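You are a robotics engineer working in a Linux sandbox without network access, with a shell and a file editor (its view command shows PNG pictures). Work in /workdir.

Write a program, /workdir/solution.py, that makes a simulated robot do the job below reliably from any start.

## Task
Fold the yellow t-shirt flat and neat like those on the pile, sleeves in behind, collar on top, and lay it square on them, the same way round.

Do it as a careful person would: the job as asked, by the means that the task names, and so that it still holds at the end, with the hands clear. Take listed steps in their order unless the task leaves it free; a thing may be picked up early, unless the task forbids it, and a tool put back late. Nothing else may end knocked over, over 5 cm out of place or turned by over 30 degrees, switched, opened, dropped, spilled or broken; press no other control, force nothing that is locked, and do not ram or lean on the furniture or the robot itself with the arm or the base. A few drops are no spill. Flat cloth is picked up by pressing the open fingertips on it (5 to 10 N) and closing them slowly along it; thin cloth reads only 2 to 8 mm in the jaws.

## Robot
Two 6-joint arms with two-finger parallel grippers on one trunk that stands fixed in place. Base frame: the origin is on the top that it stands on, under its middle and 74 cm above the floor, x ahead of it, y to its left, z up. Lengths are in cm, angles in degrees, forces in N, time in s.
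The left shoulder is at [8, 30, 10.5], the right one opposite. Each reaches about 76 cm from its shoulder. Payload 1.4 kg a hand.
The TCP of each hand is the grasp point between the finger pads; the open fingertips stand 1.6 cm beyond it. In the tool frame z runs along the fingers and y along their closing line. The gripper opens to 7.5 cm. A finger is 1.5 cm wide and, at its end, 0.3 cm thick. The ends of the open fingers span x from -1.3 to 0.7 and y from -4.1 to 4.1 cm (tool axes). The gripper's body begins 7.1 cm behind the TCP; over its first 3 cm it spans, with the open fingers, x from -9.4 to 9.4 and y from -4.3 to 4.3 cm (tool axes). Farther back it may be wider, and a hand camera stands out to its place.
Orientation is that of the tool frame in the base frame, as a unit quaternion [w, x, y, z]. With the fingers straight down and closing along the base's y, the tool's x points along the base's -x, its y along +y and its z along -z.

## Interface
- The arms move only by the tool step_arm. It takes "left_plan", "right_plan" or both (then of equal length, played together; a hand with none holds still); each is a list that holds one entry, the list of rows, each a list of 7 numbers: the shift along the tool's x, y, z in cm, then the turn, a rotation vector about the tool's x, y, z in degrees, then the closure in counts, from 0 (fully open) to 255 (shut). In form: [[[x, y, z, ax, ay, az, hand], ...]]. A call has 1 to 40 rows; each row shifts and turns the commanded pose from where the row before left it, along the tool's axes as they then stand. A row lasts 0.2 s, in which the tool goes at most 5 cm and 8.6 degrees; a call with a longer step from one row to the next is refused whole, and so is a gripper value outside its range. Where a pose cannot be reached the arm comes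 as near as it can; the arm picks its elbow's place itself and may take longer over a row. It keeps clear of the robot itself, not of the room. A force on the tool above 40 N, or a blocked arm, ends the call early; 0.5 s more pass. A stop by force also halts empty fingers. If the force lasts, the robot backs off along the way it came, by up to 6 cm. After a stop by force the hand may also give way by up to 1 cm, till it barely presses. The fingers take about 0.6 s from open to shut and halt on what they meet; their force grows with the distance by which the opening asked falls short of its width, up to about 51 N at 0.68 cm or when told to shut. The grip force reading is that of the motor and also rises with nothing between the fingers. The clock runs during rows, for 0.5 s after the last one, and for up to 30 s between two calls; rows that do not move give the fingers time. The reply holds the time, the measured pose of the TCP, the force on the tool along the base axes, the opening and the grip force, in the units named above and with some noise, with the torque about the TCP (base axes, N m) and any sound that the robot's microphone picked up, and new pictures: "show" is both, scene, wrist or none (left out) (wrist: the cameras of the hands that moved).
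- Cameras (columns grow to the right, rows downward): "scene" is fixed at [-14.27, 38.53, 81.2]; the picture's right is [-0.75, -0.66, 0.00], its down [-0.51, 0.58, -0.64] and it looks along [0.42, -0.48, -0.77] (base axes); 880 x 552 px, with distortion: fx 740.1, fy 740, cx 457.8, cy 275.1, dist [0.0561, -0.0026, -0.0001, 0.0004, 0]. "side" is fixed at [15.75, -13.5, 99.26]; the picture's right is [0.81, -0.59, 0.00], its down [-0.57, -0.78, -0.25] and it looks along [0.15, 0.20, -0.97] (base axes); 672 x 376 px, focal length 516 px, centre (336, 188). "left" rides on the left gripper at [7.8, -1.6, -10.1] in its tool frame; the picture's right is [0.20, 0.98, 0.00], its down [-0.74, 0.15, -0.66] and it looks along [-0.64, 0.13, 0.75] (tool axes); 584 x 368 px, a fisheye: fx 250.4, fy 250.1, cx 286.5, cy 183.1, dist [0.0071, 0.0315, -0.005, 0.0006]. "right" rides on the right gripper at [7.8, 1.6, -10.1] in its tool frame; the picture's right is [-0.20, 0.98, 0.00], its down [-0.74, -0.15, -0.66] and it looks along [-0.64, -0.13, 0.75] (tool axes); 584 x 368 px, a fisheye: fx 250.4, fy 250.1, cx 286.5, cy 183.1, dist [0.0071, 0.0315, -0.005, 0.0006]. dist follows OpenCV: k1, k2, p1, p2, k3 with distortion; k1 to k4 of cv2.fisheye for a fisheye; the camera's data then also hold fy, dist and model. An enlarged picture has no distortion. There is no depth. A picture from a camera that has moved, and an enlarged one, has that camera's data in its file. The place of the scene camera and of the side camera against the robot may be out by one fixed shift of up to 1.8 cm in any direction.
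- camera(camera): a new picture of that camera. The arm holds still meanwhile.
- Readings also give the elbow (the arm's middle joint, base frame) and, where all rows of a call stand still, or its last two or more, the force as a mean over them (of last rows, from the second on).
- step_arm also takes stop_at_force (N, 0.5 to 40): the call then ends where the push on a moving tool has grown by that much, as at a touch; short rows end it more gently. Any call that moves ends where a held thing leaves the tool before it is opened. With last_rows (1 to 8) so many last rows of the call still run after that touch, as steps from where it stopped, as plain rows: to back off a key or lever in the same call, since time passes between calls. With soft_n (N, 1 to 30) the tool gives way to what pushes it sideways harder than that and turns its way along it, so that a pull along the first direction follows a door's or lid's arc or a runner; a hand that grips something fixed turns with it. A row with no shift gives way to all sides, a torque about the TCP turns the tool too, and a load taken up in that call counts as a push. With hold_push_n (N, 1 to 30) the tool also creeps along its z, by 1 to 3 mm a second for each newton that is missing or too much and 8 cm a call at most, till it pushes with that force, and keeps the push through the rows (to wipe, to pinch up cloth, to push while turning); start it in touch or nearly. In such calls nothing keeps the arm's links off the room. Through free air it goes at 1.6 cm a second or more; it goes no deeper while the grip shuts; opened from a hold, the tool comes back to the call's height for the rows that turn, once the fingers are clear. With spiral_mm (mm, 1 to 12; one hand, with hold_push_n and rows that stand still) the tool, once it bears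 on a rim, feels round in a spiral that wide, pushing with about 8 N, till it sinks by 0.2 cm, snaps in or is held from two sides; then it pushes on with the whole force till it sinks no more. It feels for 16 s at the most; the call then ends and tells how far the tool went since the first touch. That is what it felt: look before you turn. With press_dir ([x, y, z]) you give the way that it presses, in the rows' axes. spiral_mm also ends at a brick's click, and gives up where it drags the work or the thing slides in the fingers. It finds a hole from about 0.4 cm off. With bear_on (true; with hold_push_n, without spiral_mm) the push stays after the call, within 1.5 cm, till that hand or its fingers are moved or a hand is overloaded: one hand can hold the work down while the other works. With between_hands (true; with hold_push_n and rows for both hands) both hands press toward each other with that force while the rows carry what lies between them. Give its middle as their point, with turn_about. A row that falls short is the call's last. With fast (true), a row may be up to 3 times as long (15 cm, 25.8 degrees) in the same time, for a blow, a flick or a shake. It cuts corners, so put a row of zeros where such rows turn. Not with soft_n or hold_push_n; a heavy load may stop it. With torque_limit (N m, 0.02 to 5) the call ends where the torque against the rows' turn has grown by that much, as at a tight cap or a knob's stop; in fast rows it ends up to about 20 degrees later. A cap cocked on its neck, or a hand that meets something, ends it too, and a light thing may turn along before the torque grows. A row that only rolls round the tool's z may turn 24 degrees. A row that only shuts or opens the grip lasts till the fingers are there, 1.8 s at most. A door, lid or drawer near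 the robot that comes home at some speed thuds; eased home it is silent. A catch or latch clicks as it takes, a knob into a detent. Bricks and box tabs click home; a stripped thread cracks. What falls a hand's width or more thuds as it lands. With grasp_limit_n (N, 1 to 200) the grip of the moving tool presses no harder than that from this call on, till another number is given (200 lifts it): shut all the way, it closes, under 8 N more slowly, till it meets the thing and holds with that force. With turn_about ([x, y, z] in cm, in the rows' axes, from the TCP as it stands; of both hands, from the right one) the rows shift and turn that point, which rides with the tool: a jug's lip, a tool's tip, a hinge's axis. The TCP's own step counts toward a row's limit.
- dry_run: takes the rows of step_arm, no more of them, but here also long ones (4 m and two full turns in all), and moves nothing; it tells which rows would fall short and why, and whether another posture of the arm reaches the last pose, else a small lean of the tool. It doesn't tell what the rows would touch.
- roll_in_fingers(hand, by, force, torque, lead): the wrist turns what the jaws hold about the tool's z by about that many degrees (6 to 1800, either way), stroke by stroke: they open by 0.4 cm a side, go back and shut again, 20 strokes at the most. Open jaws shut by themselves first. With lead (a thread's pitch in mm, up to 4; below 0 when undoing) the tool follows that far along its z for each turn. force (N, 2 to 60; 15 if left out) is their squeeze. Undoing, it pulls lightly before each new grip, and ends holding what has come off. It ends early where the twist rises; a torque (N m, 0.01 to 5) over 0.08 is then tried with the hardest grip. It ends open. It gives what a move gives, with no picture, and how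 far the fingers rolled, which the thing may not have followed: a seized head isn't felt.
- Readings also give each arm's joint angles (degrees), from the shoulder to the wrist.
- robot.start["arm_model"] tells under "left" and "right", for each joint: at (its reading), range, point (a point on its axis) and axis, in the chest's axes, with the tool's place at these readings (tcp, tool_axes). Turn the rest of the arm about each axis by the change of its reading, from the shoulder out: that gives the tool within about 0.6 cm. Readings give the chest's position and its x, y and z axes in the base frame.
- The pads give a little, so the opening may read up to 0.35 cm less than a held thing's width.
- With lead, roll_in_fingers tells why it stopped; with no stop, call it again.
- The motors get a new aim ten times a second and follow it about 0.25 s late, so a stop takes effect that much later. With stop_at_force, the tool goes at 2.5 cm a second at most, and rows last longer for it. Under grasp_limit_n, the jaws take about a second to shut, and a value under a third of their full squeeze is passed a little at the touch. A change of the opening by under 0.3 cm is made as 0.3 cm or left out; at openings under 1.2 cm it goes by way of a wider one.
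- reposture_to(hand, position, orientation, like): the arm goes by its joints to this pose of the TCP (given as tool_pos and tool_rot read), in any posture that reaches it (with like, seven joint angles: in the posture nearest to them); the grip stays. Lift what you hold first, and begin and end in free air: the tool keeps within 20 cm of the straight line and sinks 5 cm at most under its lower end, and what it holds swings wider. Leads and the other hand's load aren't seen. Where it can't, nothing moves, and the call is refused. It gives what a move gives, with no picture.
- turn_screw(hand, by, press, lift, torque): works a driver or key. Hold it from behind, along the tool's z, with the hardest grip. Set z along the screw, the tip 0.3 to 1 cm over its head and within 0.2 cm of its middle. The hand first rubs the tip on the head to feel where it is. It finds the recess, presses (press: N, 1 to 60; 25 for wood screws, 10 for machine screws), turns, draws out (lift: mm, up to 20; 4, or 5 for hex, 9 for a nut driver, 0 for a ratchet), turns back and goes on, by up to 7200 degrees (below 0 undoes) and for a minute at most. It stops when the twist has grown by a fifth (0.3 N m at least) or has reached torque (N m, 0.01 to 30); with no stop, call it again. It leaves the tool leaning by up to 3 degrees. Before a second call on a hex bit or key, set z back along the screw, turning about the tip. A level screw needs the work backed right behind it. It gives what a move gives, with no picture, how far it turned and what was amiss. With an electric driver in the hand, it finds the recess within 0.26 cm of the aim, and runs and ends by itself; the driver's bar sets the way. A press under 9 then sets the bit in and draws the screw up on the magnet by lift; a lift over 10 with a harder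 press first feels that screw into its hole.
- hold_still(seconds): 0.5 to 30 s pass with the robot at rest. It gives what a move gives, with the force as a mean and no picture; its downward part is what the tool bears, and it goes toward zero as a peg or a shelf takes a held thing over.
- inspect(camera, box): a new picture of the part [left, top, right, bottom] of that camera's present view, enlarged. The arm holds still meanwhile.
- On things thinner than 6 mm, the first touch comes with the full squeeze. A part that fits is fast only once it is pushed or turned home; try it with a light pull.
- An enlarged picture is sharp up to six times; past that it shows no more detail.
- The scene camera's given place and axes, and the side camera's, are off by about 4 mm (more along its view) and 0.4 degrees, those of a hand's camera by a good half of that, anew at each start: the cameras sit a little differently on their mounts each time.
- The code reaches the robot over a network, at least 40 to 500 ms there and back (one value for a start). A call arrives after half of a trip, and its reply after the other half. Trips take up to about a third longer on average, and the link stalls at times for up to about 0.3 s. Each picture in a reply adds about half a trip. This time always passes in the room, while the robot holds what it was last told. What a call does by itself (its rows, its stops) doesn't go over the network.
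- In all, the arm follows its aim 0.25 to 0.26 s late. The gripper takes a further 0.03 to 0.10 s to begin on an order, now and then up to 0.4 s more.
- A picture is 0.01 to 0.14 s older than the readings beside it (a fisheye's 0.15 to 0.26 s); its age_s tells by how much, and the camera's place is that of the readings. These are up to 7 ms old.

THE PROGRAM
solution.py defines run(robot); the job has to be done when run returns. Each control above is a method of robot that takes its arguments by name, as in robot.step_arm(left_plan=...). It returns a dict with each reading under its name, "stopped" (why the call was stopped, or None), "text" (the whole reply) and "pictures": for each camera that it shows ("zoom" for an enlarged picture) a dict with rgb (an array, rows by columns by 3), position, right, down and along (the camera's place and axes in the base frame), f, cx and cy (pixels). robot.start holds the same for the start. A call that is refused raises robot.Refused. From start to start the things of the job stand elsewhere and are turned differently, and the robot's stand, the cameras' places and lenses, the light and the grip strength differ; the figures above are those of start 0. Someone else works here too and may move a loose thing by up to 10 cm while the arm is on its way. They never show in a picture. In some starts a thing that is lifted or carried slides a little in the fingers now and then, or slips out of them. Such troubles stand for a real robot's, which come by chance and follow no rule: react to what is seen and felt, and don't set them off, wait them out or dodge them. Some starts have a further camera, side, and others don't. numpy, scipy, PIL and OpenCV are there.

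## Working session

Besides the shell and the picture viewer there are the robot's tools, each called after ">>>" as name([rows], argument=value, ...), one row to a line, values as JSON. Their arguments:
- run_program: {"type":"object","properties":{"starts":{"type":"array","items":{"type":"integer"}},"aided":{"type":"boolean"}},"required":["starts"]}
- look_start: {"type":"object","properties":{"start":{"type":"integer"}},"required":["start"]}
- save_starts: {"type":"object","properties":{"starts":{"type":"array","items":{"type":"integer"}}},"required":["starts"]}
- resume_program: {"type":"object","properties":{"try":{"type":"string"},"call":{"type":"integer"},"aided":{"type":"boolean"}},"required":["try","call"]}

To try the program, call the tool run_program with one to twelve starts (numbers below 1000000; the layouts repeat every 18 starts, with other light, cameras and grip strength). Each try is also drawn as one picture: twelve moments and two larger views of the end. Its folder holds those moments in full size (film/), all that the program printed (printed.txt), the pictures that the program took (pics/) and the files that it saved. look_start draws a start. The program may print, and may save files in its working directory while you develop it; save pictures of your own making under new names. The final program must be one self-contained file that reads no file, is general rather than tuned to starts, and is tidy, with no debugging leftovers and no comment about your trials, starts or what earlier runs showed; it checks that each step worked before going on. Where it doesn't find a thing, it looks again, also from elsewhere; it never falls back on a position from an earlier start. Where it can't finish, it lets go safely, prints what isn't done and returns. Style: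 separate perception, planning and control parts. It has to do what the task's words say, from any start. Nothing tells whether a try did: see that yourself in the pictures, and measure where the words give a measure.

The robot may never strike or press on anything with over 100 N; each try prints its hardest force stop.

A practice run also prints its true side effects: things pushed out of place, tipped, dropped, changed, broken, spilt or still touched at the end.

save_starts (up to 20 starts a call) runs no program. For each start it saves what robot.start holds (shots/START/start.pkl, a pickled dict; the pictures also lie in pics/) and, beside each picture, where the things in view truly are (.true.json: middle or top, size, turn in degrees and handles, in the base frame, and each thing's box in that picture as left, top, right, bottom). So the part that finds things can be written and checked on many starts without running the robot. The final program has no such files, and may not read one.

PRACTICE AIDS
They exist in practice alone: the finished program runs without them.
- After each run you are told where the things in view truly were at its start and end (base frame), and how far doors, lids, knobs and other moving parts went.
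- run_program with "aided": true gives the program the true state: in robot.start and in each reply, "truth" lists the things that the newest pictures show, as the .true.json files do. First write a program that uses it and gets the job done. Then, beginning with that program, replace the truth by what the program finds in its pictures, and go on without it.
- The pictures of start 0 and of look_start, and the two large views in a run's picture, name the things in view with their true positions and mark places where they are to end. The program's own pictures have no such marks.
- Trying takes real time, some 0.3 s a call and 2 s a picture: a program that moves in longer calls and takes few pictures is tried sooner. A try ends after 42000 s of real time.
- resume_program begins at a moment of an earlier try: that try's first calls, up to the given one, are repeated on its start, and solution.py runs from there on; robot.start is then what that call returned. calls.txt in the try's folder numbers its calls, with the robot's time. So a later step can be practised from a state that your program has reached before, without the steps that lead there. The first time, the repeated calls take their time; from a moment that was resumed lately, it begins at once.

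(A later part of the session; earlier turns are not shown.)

View /workdir/tmp/a.jpg

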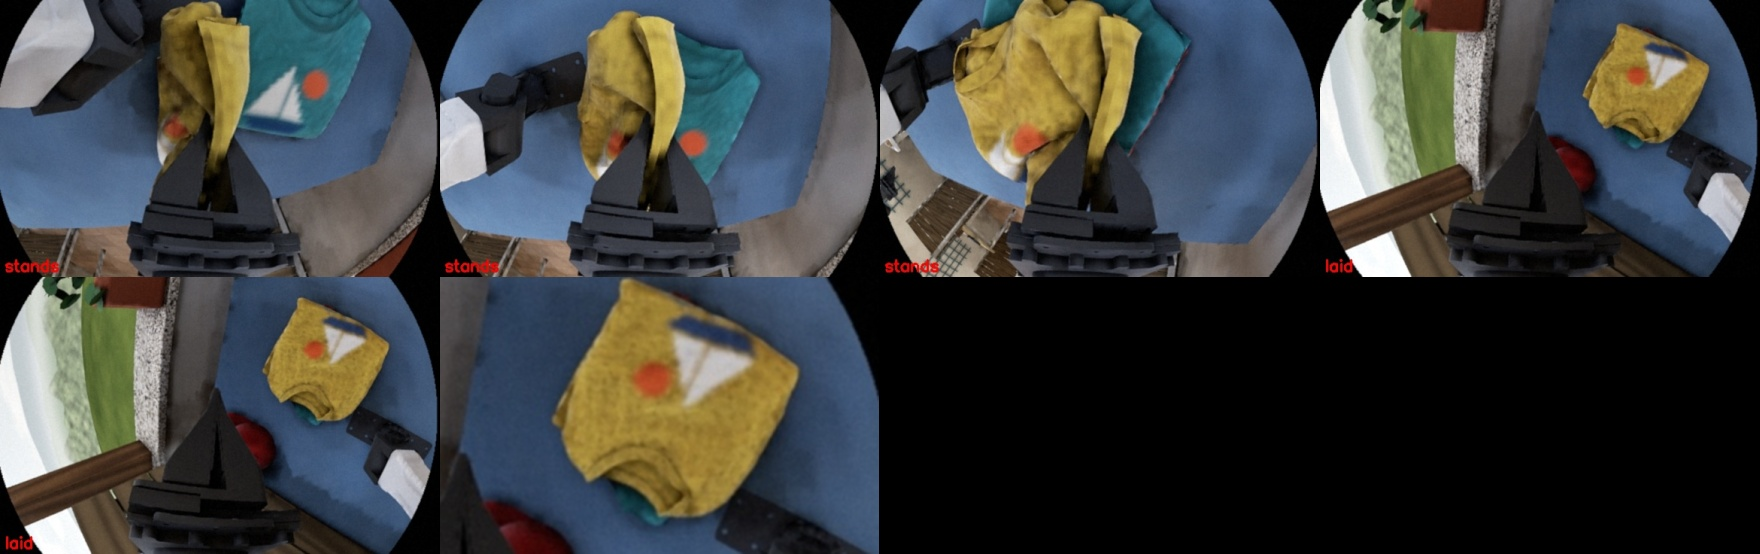

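```bash
cd /workdir && wc -l src/* && cat exp/l7.py exp/v.py && cat src/dev.py && cat build.py
```

```text
   254 src/a_model.py
   437 src/b_percept.py
   701 src/c_plan.py
   619 src/d_control.py
    76 src/dev.py
  2087 total

import pickle
def stops(x, xe):
    return [[(x, -20, 6.0, 22), (x, -17.0, 9.2, 10), (x - 7, -15, 9.6, 5, 0, -7)],
            [(x - 7, -12.0, 11.2, -5), (x - 7, -8.5, 12, -20), (x - 7, -3.5, 13.5, -30)],
            [(xe + 3, -3.5, 13.5, -30, 0, -10), (xe, -3.5, 13.5, -30, 0, -10)],
            [(xe - 4, -3.5, 13.5, -30, 0, -10)],
            [(xe - 1, -3.5, 11.5, -35)]]
def setup(robot):
    cv2.setNumThreads(1)
    if "arm_model" not in robot.start: robot.start["arm_model"] = pickle.load(open("/workdir/shots/0/start.pkl", "rb"))["arm_model"]
    arms = Arms(robot); eyes = Eyes.__new__(Eyes); eyes.robot, eyes.arms, eyes.shifts = robot, arms, {}
    pile = Slab(np.array(CASE["pile"][:2]), CASE["pile"][2])
    postures = Postures(arms.chains, Site(CASE["edges"], pile)); moves = Moves(arms, eyes, postures)
    hand = nearer_hand(pile.middle()); other = "left" if hand == "right" else "right"
    turnover = Turnover(postures, pile, hand, -postures.site.open_side(), *CASE["turnover"])
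    packet = Slab(np.array(CASE["packet"][:2]), *CASE["packet"][2:])
    for h, a in ((hand, Aim.of(np.array(CASE["aim"]))), (other, Aim(np.array([31.0, SIDE[other] * 42.0, 14.0]), SIDE[other] * -10.0, gap=4.5))):
        R = orient(arms.chains[h], a.vector()[None])[0][0]; arms.aim[h], arms.sent[h] = a, (a.pos - R @ TIP_IN_TOOL, R)
    PILE.update(CASE["truth"]); log("      truth pile", PILE["centre"], PILE["yaw"])
    return arms, eyes, postures, moves, turnover, packet, hand, pile
CASE = dict(pile=(3.4, 56.0, 338.9), edges=(44.75, -80, 80), turnover=(1, 45, 0, 16.5), packet=(12.166, 28.505, -21.055, 21.448, 19.41),
            aim=(17.8, 16.1, 1.05, -21.1, 16.2, 42.0, 7.5), up=0.2, truth=dict(centre=[14.0, 50.5, 3.1], yaw=65.0))
def run(robot):
    arms, eyes, postures, moves, T, packet, hand, pile = setup(robot)
    outside, inside, shut = T.scoop(packet); up = CASE["up"]
    arms.move(Leg({hand: outside.raised(up)}, 4), Leg({hand: inside.raised(up)}, 6), Leg({hand: inside.raised(up)}), Leg({hand: shut}, seconds=0.8), Leg({hand: shut}))
    x = pile.local(shut.pos)[0] - pile.length / 2; xe = x + pile.length / 2 - pile.local(packet.middle())[0]
    for group in stops(x, xe):
        cost, aims = T._eased(group, np.arange(0, 4.5, 0.75), tight=True); log("cost", cost)
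        arms.move(*(Leg({hand: aim}, 11) for aim in aims)); peek(moves, hand, "stands")
    *_, lay, leave = T.arc(packet, 1.0)
    arms.move(*(Leg({hand: aim}, 11) for aim in lay[min(LAY, 2):])); peek(moves, hand, "down")
    arms.move(*(Leg({hand: aim}, 11, 0.6) for aim in leave))
    cam = {hand: eyes.view(hand).moved(arms.tip(hand), arms.rot(hand).T, 0.0)}
    moves.travel(postures.lookout(cam, pile)); peek(moves, hand, "laid"); log("x laid "); local_truth()
def run(robot):
    arms, eyes, postures, moves, T, packet, hand, pile = setup(robot)
    outside, inside, shut = T.scoop(packet); up = CASE["up"]
    arms.move(Leg({hand: outside.raised(up)}, 4), Leg({hand: inside.raised(up)}, 6), Leg({hand: inside.raised(up)}), Leg({hand: shut}, seconds=0.8), Leg({hand: shut}))
    _, rise, lay, leave = T.arc(packet)
    for aims in (rise[:4], rise[4:7], rise[7:] + lay):
        arms.move(*(Leg({hand: aim}, 11) for aim in aims)); peek(moves, hand, "stands")
    arms.move(*(Leg({hand: aim}, 11, 0.6) for aim in leave))
    job = Job.__new__(Job); job.arms, job.eyes, job.postures, job.moves, job.edges, job.pile = arms, eyes, postures, moves, CASE["edges"], pile
    job.lookout = postures.lookout({hand: eyes.view(hand).moved(arms.tip(hand), arms.rot(hand).T, 0.0)}, pile)
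    job.correction = np.array([-3.9, -2.6, 0.5, -2.6, 2.2, 1.5]); job.repeats = job.fetches = job.steps_left = 0
    try:
        while job.check_pile(): job.repeats += 1
    except Unfinished as e: print(e)

import time, os, sys
_log = None
def log(*a):
    global _log
    _log = _log or open("log.txt", "w")
    np.set_printoptions(precision=1, suppress=True, linewidth=200)
    print(*a, file=_log, flush=True)
TRUTH = {}
PILE = {}
CAP, REDO = 560, True
_p = [0]
def log_picture(camera, reply):
    _p[0] += 1
    log(f"      picture {_p[0]} {camera} t={reply.get('time')}")
def true_pile():
    a = PILE["yaw"] - 90
    return Slab(np.array(PILE["centre"][:2]) - FOLDED_LENGTH / 2 * heading(a), a)
def around(p, r=18):
    c = np.rint(p); return (c[0] - r, c[0] + r, c[1] - r, c[1] + r)
def keep_pile(plan, m):
    text = f"pile {m.score:.0f} {m.fit.mean():.2f}" if hasattr(m, "fit") else "pile"
    if PILE: t = true_pile(); text += f" {t.local(m.place(FOLDED.middle)) - FOLDED.middle} {wrapped(m.angle - t.angle):.1f}"
    keep(plan, None, m if hasattr(m, "fit") else None, also=None if hasattr(m, "fit") else m, text=text, box=around(np.clip(m.place(FOLDED.middle), (-1, -66), (46, 66))))
def keep_laid(plan, outline, slab, ref):
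    keep(plan, outline, slab=slab, text=f"laid {ref.local(slab.middle()) - [ref.length / 2, 0]} {wrapped(slab.angle - ref.angle):.0f} P{print_area(outline, slab):.0f}", box=around(ref.middle(), 20), k=4, also=ref)
    local_truth()
def check_cap(job, step, cap=None):
    if step == job.open_up and job.arms.reading["time"] > (CAP if cap is None or REDO else cap): raise Unfinished("cap")
def local_truth():
    if PILE:
        t = true_pile(); log("   ON PILE", t.local(np.array(TRUTH["own_corners"] + [TRUTH["neck"]])).round(1).tolist(), {k: v for k, v in TRUTH.items() if k not in ("name", "own_corners", "neck", "box")})
def log_truth(r):
    for t in r.get("truth", []):
        if "teal" in t["name"] and (t["centre"], t["yaw"]) != (PILE.get("centre"), PILE.get("yaw")):
            PILE.update(t); log("      truth pile", t["centre"], t["yaw"])
    t = [t for t in r.get("truth", []) if t["name"].startswith("yellow")]
    if t and t[0].get("own_corners") != TRUTH.get("own_corners"):
        TRUTH.update(t[0])
        log("      truth", t[0].get("own_corners"), "neck", t[0].get("neck"), "open", t[0].get("lies_open"), "top", t[0].get("top_z"))
def sketch(plan, outline=None, match=None, grasps=(), text="", box=(2, 54, -36, 36), k=2, truth=None, slab=None, also=None):
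    i0, i1 = [int((v - GRID_ORIGIN[0]) / CELL) for v in box[:2]]; j0, j1 = [int((v - GRID_ORIGIN[1]) / CELL) for v in box[2:]]
    im = cv2.resize(plan.rgb[i0:i1 + 1, j0:j1 + 1][::-1, ::-1, ::-1].copy(), None, fx=k, fy=k, interpolation=cv2.INTER_CUBIC)
    px = lambda p: (int(round((box[3] - p[1]) / CELL * k + k / 2)), int(round((box[1] - p[0]) / CELL * k + k / 2)))
    if outline is not None:
        for p, s in zip(outline.rim[::2], outline.sure[::2]): cv2.circle(im, px(p), 0, (255, 255, 255) if s else (0, 0, 255), -1)
    if match is not None:
        for p, f in zip(match.place((OPEN if len(match.fit) == len(OPEN.points) else FOLDED).points), match.fit): cv2.circle(im, px(p), 2 if f > .5 else 1, (0, 255, 0) if f > .5 else (255, 0, 255), -1)
    if slab is not None:
        cv2.polylines(im, [np.array([px(p) for p in slab.place(np.array([[0, -.5], [1, -.5], [1, .5], [0, .5]]) * [slab.length, slab.width])])], True, (255, 0, 255), 1)
        text += f" {slab.length:.1f}x{slab.width:.1f} tp{slab.taper:.1f} sk{slab.skew:.1f} ov{slab.overhang:.1f} f{slab.fill:.2f} c{slab.collar:.1f}"
        log("   slab", slab.origin, round(float(slab.angle), 1), text)
    if also is not None:
        cv2.polylines(im, [np.array([px(p) for p in also.place(np.array([[0, -.5], [1, -.5], [1, .5], [0, .5]]) * [also.length, also.width])])], True, (0, 255, 0), 1)
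    for g in grasps:
        d = heading(g.closing) * g.gap / 2
        cv2.line(im, px(g.point - d), px(g.point + d), (0, 0, 255), 2)
    truth = truth or TRUTH
    if truth.get("own_corners"):
        for n, p in zip("hhssn", truth["own_corners"] + [truth["neck"]]): cv2.putText(im, n, (px(p)[0] - 4, px(p)[1] + 4), 0, .5, (0, 0, 0), 1)
    cv2.putText(im, text, (4, im.shape[0] - 8), 0, .55, (0, 0, 0), 3); cv2.putText(im, text, (4, im.shape[0] - 8), 0, .55, (255, 255, 255), 1)
    return im
_n = [0]
def keep(plan, outline=None, match=None, grasps=(), text="", **k):
    _n[0] += 1
    cv2.imwrite(f"s{_n[0]:02d}.jpg", sketch(plan, outline, match, grasps, text, **k))
    np.savez_compressed(f"s{_n[0]:02d}.npz", rgb=plan.rgb, seen=plan.seen, truth=np.array(TRUTH["own_corners"] + [TRUTH["neck"]] if TRUTH.get("own_corners") else []))
    log(f"== s{_n[0]:02d}", text, [(g.point, round(float(g.closing)), g.gap) for g in grasps])
def first_step(job): return None
def start_number():
    try: return int(os.getcwd().split("start")[-1].split("_")[0])
    except ValueError: return 0
_s = [0]
def peek(moves, hand, tag):
    im = moves.eyes.view(hand).rgb[..., ::-1].copy(); cv2.putText(im, tag, (6, 360), 0, .7, (0, 0, 255), 2)
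    _s[0] += 1; cv2.imwrite(f"h{_s[0]:02d}.jpg", im); log("== h", _s[0], tag, "tip", moves.arms.tip(hand), moves.arms.width(hand))
import glob,sys
src=''.join(open(f).read()+'\n' for f in sorted(glob.glob('/workdir/src/[a-d]_*.py')))
if 'final' in sys.argv:
    src=''.join(l for l in src.splitlines(True) if not l.rstrip().endswith('# dev')).rstrip()+'\n'
else:
    src+=open('/workdir/src/dev.py').read()
    for a in sys.argv[1:]: src+=open(a).read()
open('/workdir/solution.py','w').write(src)
```

```bash
cd /workdir && grep -n "^class \|^def \|    def " src/c_plan.py && sed -n '/^class Turnover/,$p' src/c_plan.py
```

```text
14:class Aim:
22:    def of(vector):
25:    def vector(self):
28:    def to(self, pos=None, **changes):
31:    def raised(self, by, **changes):
34:    def carried(self, pivot, place, turn):
40:class Leg:
49:class Grasp:
56:def leaning(lean):
62:def orientation(yaws, leans):
66:def orient(chain, aims, tilts=np.arange(0.0, 150.0, 1.5)):
74:def aim_at(chain, pos, rot, gap):
81:def between(chain, start, end, shares, swing):
91:def nearer_hand(place):
95:def off_the_foot(chain, place, radius):
101:class Site:
106:    def __init__(self, edges, pile=None):
118:    def middle(self, span):
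123:    def open_side(self):
127:    def fold_shift(self):
131:    def has_room(self, packet):
138:class Postures:
141:    def __init__(self, chains, site):
145:    def _judge(self, hand, aims, tilts, tight=False):
157:    def _gap(self, left, right):
161:    def strains(self, hand, aims, exact=False, tight=False):
165:    def strain(self, hand, aims, exact=False):
168:    def facing(self, hand, place, yaw):
173:    def pressing(self, hand, aim):
177:    def splayed(self, aims, twists=(0,)):
188:    def _ways(self, hand, start, end):
204:    def route(self, starts, ends):
212:    def _shortlist(self, hand, aims, cost, tilts):
218:    def _cheapest(self, options, room=2.2):
237:    def for_pinch(self, grasps, turn=0.0, twist_cost=1.0):
252:    def share(self, grasps):
262:    def near(self, wishes):
278:    def abreast(self, span, spare, yaws, x, z):
283:    def lookout(self, cameras, slab):
298:    def close_look(self, slab, rim_height):
306:def edge_grasp(point, inward, depth):
312:def usable_corners(outline, site):
318:def corner_grasps(outline, site, released, depth, rng):
347:def fold_line(side):
352:def open_fold_line(outline, match, site):
368:def line_grasps(ends, depth):
374:def side_grasps(outline, match, site, depth):
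397:def shoulder_grasps(outline, match, site, depth):
405:def sleeve_grasps(outline, match, site, depth):
411:def far_side(frame):
416:def plan_fetch(postures, outline, pile):
432:def plan_shove(postures, packet, goal):
452:def plan_slide(postures, frame, goal, lead):
468:class Flip:
480:    def drag(self):
484:    def course(self, postures, frame):
497:def near_fold(match, site):
502:def near_side_flaw(outline, match, site):
510:def far_side_flaw(match):
515:def place_for_side_flip(match, site):
525:def side_flip_grasps(outline, match):
535:def plan_side_flip(postures, outline, match):
549:def plan_hem_flip(postures, outline, strip):
561:def place_for_hem_flip(postures, outline, strip):
572:class Turnover:
586:    def _aim(self, slab, x, y, z, slant, gap=0.0, tilt=0.0):
595:    def _eased(self, stops, aheads=(0,), tilts=(0,), tight=False):
605:    def _passes_foot(self):
610:    def _rise(self, x, y, end):
624:    def berth(self, packet):
630:    def scoop(self, packet):
632:        def aim(depth, z, gap):
639:    def arc(self, packet, aside=0.0, up=0.0):
652:    def cost(self, packet):
658:def plan_turnover(postures, along, turn):
670:def plan_strokes(postures, laid, creases, earlier):
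685:def laid_flaw(plan, outline, creases, laid, pile):
692:def plan_carry(postures, packet, goal):
class Turnover:
    """How a hand takes the face-down packet beside the pile by its outer side and turns it over onto the pile like a page.

    way is the direction of that turn (the sign of y in the pile's frame) and roll tells which finger goes under the packet.
    The fingers point ahead by slant and toward its folded end by skew, and it lies by offset farther that way than the pile."""
    postures: Postures
    pile: Slab
    hand: str
    way: int
    roll: int
    slant: float
    skew: float
    offset: float

    def _aim(self, slab, x, y, z, slant, gap=0.0, tilt=0.0):
        """An aim at x along and y across from a slab's middle, with the fingers slanting ahead and tilted along it."""
        along, ahead = at_height(heading(slab.angle + np.array([0, 90 * self.way])), 0.0)
        (upright, forward), (square, aside) = heading(slant), heading(self.skew + tilt)
        fingers = aside * along + square * (forward * ahead - upright * UP)
        closing = self.roll * (upright * ahead + forward * UP)
        return aim_at(self.postures.chains[self.hand], at_height(slab.middle(), z) + x * along + y * ahead,
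                      np.stack([np.cross(closing, fingers), closing, fingers], -1), gap)

    def _eased(self, stops, aheads=(0,), tilts=(0,), tight=False):
        """The mean cost and the aims of stops about the pile's middle, each moved ahead, steepened or tilted as the arm needs."""
        changes, costs, aims = grid_of([0], aheads, [0], np.arange(-20, 61, 5), [0], tilts), [], []
        for stop in stops:
            options = [self._aim(self.pile, *option) for option in np.pad(stop, (0, 6 - len(stop))) + changes]
            cost = self.postures.strains(self.hand, options, stop[2] < 8, tight) + abs(changes) @ [0, 12.0 if tight else 3.0, 0, 0.15, 0, 1.0]
            costs.append(cost.min())
            aims.append(options[np.argmin(cost)])
        return np.mean(costs), aims

    def _passes_foot(self):
        """Whether the arm's foot leaves the packet no room to stand beside the pile."""
        site = self.postures.site
        return not site.has_room(replace(site.pile, origin=site.pile.place([0, self.way * -14.3]), width=7.0))

    def _rise(self, x, y, end):
        """The cost and the aims with which the hand stands the packet up, draws it along the pile's side and leans it over the edge.

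        Its lower edge trails, so the hand goes over the mark and comes back. Past the arm's foot that edge has to hang close by the pile."""
        first, slide, on = (x, y + 3, 6.0, 22), end - x, np.sign(end - x)
        if not self._passes_foot():
            over = np.clip(0.3 * slide, -2, 2)
            return self._eased([first, (x, -17.0, 9.2, 10), (end + over, -16.5, 9.4, 10, 0, np.clip(slide, -10, 10)),
                                (end + over / 2, -13.0, 11.2, -5), (end + over / 2, -8.5, 11.6, -20), (end, -3.5, 10.4, -35)], range(5), (0, -10, 10))
        past = [(-15, -13.5, 10.6, 0, 5), (-6, -12.0, 11.0, -5, 10), (-4, -8.5, 12.3, -20, 10),
                (-2, -4.5, 12.7, -30, 10), (3, -4.5, 12.7, -30, 15), (2, -2.5, 10.0, -35, 15)]
        stops = [(end + on * max(over, -0.8 * abs(slide)), *stop, 0, on * tilt) for over, *stop, tilt in past]
        return self._eased([first, (x, -15.5, 10.0, 5), *stops], np.arange(0, 4.5, 0.75), (0, 10 * on), tight=True)

    def berth(self, packet):
        """Where the packet has to lie."""
        gap = min(1.8 + 0.1 * abs(self.offset) + 0.15 * abs(wrapped(self.pile.angle - self.postures.site.pile.angle)), 2.8)
        apart = (self.pile.width + packet.width) / 2 + gap
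        return packet.moved(self.pile.place([self.pile.length / 2 + self.offset, -self.way * apart]), self.pile.angle)

    def scoop(self, packet):
        """The aims with a fingertip on the table beside the packet, with that finger under it, and with the hand shut."""
        def aim(depth, z, gap):
            ahead, up = gap / 2 * heading(self.slant)
            x = (1.5 + 0.25 * (depth - SCOOP_DEPTH)) * np.tan(np.radians(self.skew)) + packet.length / 2 - 11.7
            return self._aim(packet, x, depth + ahead - packet.width / 2, z + up, self.slant, gap)

        return [aim(-2.5, 0.0, FULL_GAP), aim(SCOOP_DEPTH, 0.0, FULL_GAP), aim(SCOOP_DEPTH, 2.0, 0.0)]

    def arc(self, packet, aside=0.0, up=0.0):
        """The cost and the aims with which the hand stands the packet up beside the pile, lays it over, and leaves.

        The packet is to land by aside (along the pile's y) from where it would otherwise; the fingers stay higher by up."""
        x, y = self.pile.local(self.scoop(packet)[-1].pos) * [1, self.way] - [self.pile.length / 2, 0]
        end = np.array([x + self.pile.length / 2 - self.pile.local(packet.middle())[0],
                        packet.width / 2 - SCOOP_DEPTH + self.way * aside + (0.4 if self._passes_foot() else -0.6)])
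        off = np.array([-np.tan(np.radians(self.skew)), 1.0])
        lay = [(*end - [0, 3], 7.8 + up, -50), (*end, 6.1 + up, -60)]
        leave = [(*end + 1.5 * off, 6.7 + up, -60, 3.0), (*end + 9 * off, 6.9 + up, -60, 3.0), (*end + 9 * off, 13.0, -30, 3.0)]
        costs, aims = zip(self._rise(x, y, end[0]), self._eased(lay + leave, tilts=(0, -10, 10)))
        return max(costs), aims[0], aims[1][:len(lay)], aims[1][len(lay):]

    def cost(self, packet):
        berth = self.berth(packet)
        strain = self.postures.strain(self.hand, self.scoop(berth), exact=True) if self.postures.site.has_room(berth) else np.inf
        return 0.4 * strain + 45 - self.slant + 0.3 * abs(self.skew) + 4 * abs(self.offset)


def plan_turnover(postures, along, turn):
    """The best turnover of a packet of the pile's size, or None. It aims as if the pile lay shifted along itself and turned by so much."""
    pile = postures.site.pile
    pile = pile.moved(pile.middle() + along * heading(pile.angle), pile.angle + turn)
    plans = [Turnover(postures, pile, nearer_hand(pile.middle()), -postures.site.open_side(), *choice)
             for choice in itertools.product((1, -1), (45, 40, 35, 30), range(-40, 41, 10), np.arange(-24, 25, 1.5))]
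    costs = np.array([plan.cost(pile) for plan in plans])
    best = np.argsort(costs)[:40]
    costs = costs[best] + [3 * plans[i].arc(plans[i].berth(pile))[0] for i in best]
    return plans[best[np.argmin(costs)]] if costs.min() < np.inf else None


def plan_strokes(postures, laid, creases, earlier):
    """Aims with which the fingertips brush across the shirt on the pile, toward the side by which it was held and its corner there.

    Each round is lower than the earlier ones, and so more likely to drag the shirt: there are no more than the creases call for."""
    pile, way = postures.site.pile, -postures.site.open_side()
    hand, held, z = nearer_hand(pile.middle()), way * pile.local(GRID)[..., 1] > -1, max(7.1 - 0.33 * earlier, 6.1)
    smooth = area_of(creases & held) < 3 + 2 * earlier and abs(laid.skew) < 2
    if earlier > 4 or earlier and smooth or area_of(creases & ~held) > MOST_CREASES:
        return []
    yaw = postures.facing(hand, pile.middle(), pile.angle + 90 * way)
    return [postures.near({hand: Aim(at_height(pile.place([x, way * y]), height), yaw, gap=4.5)})
            for start, end in ((5.5, 5.5), (12.5, 12.5), (16.0, 21.0))
            for x, y, height in ((start, 0, 12.5), (start, 0, z + 0.4), (end, 12, z), (end, 12, 12.5))]


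def laid_flaw(plan, outline, creases, laid, pile):
    """The worst fault of the shirt on the pile, as a multiple of what is allowed."""
    faults = [*pile.edge_errors(outline.rim), laid.length - pile.length, laid.width - pile.width, uncovered(plan, outline),
              laid.skew, laid.collar, laid.overhang, 1 - laid.fill, wrapped(laid.angle - pile.angle), area_of(creases)]
    return (np.abs(faults) / (9 * [2.5] + [1.5, 0.11, 9.0, MOST_CREASES])).max() if print_area(outline, laid) > 8 else np.inf


def plan_carry(postures, packet, goal):
    """The placing nearest to the goal to which a hand can slide the packet straight, and its aims for that (None if there is none)."""
    turn = wrapped(goal.angle - packet.angle)
    for shift in sorted(grid_of(*2 * [np.arange(-30, 31, 3)]), key=length):
        way = [packet.moved(packet.middle() + share * (goal.middle() + shift - packet.middle()),
                            packet.angle + share * np.clip(turn, -MOST_TURN, MOST_TURN)) for share in np.linspace(1, 0.2, 7)]
        stages = length(shift) >= min(abs(turn) // 30 * 3, 9) and all(map(postures.site.has_room, way)) and plan_shove(postures, packet, way[0])
        if stages:
            return way[0], stages
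    return goal, plan_shove(postures, packet, goal)
```

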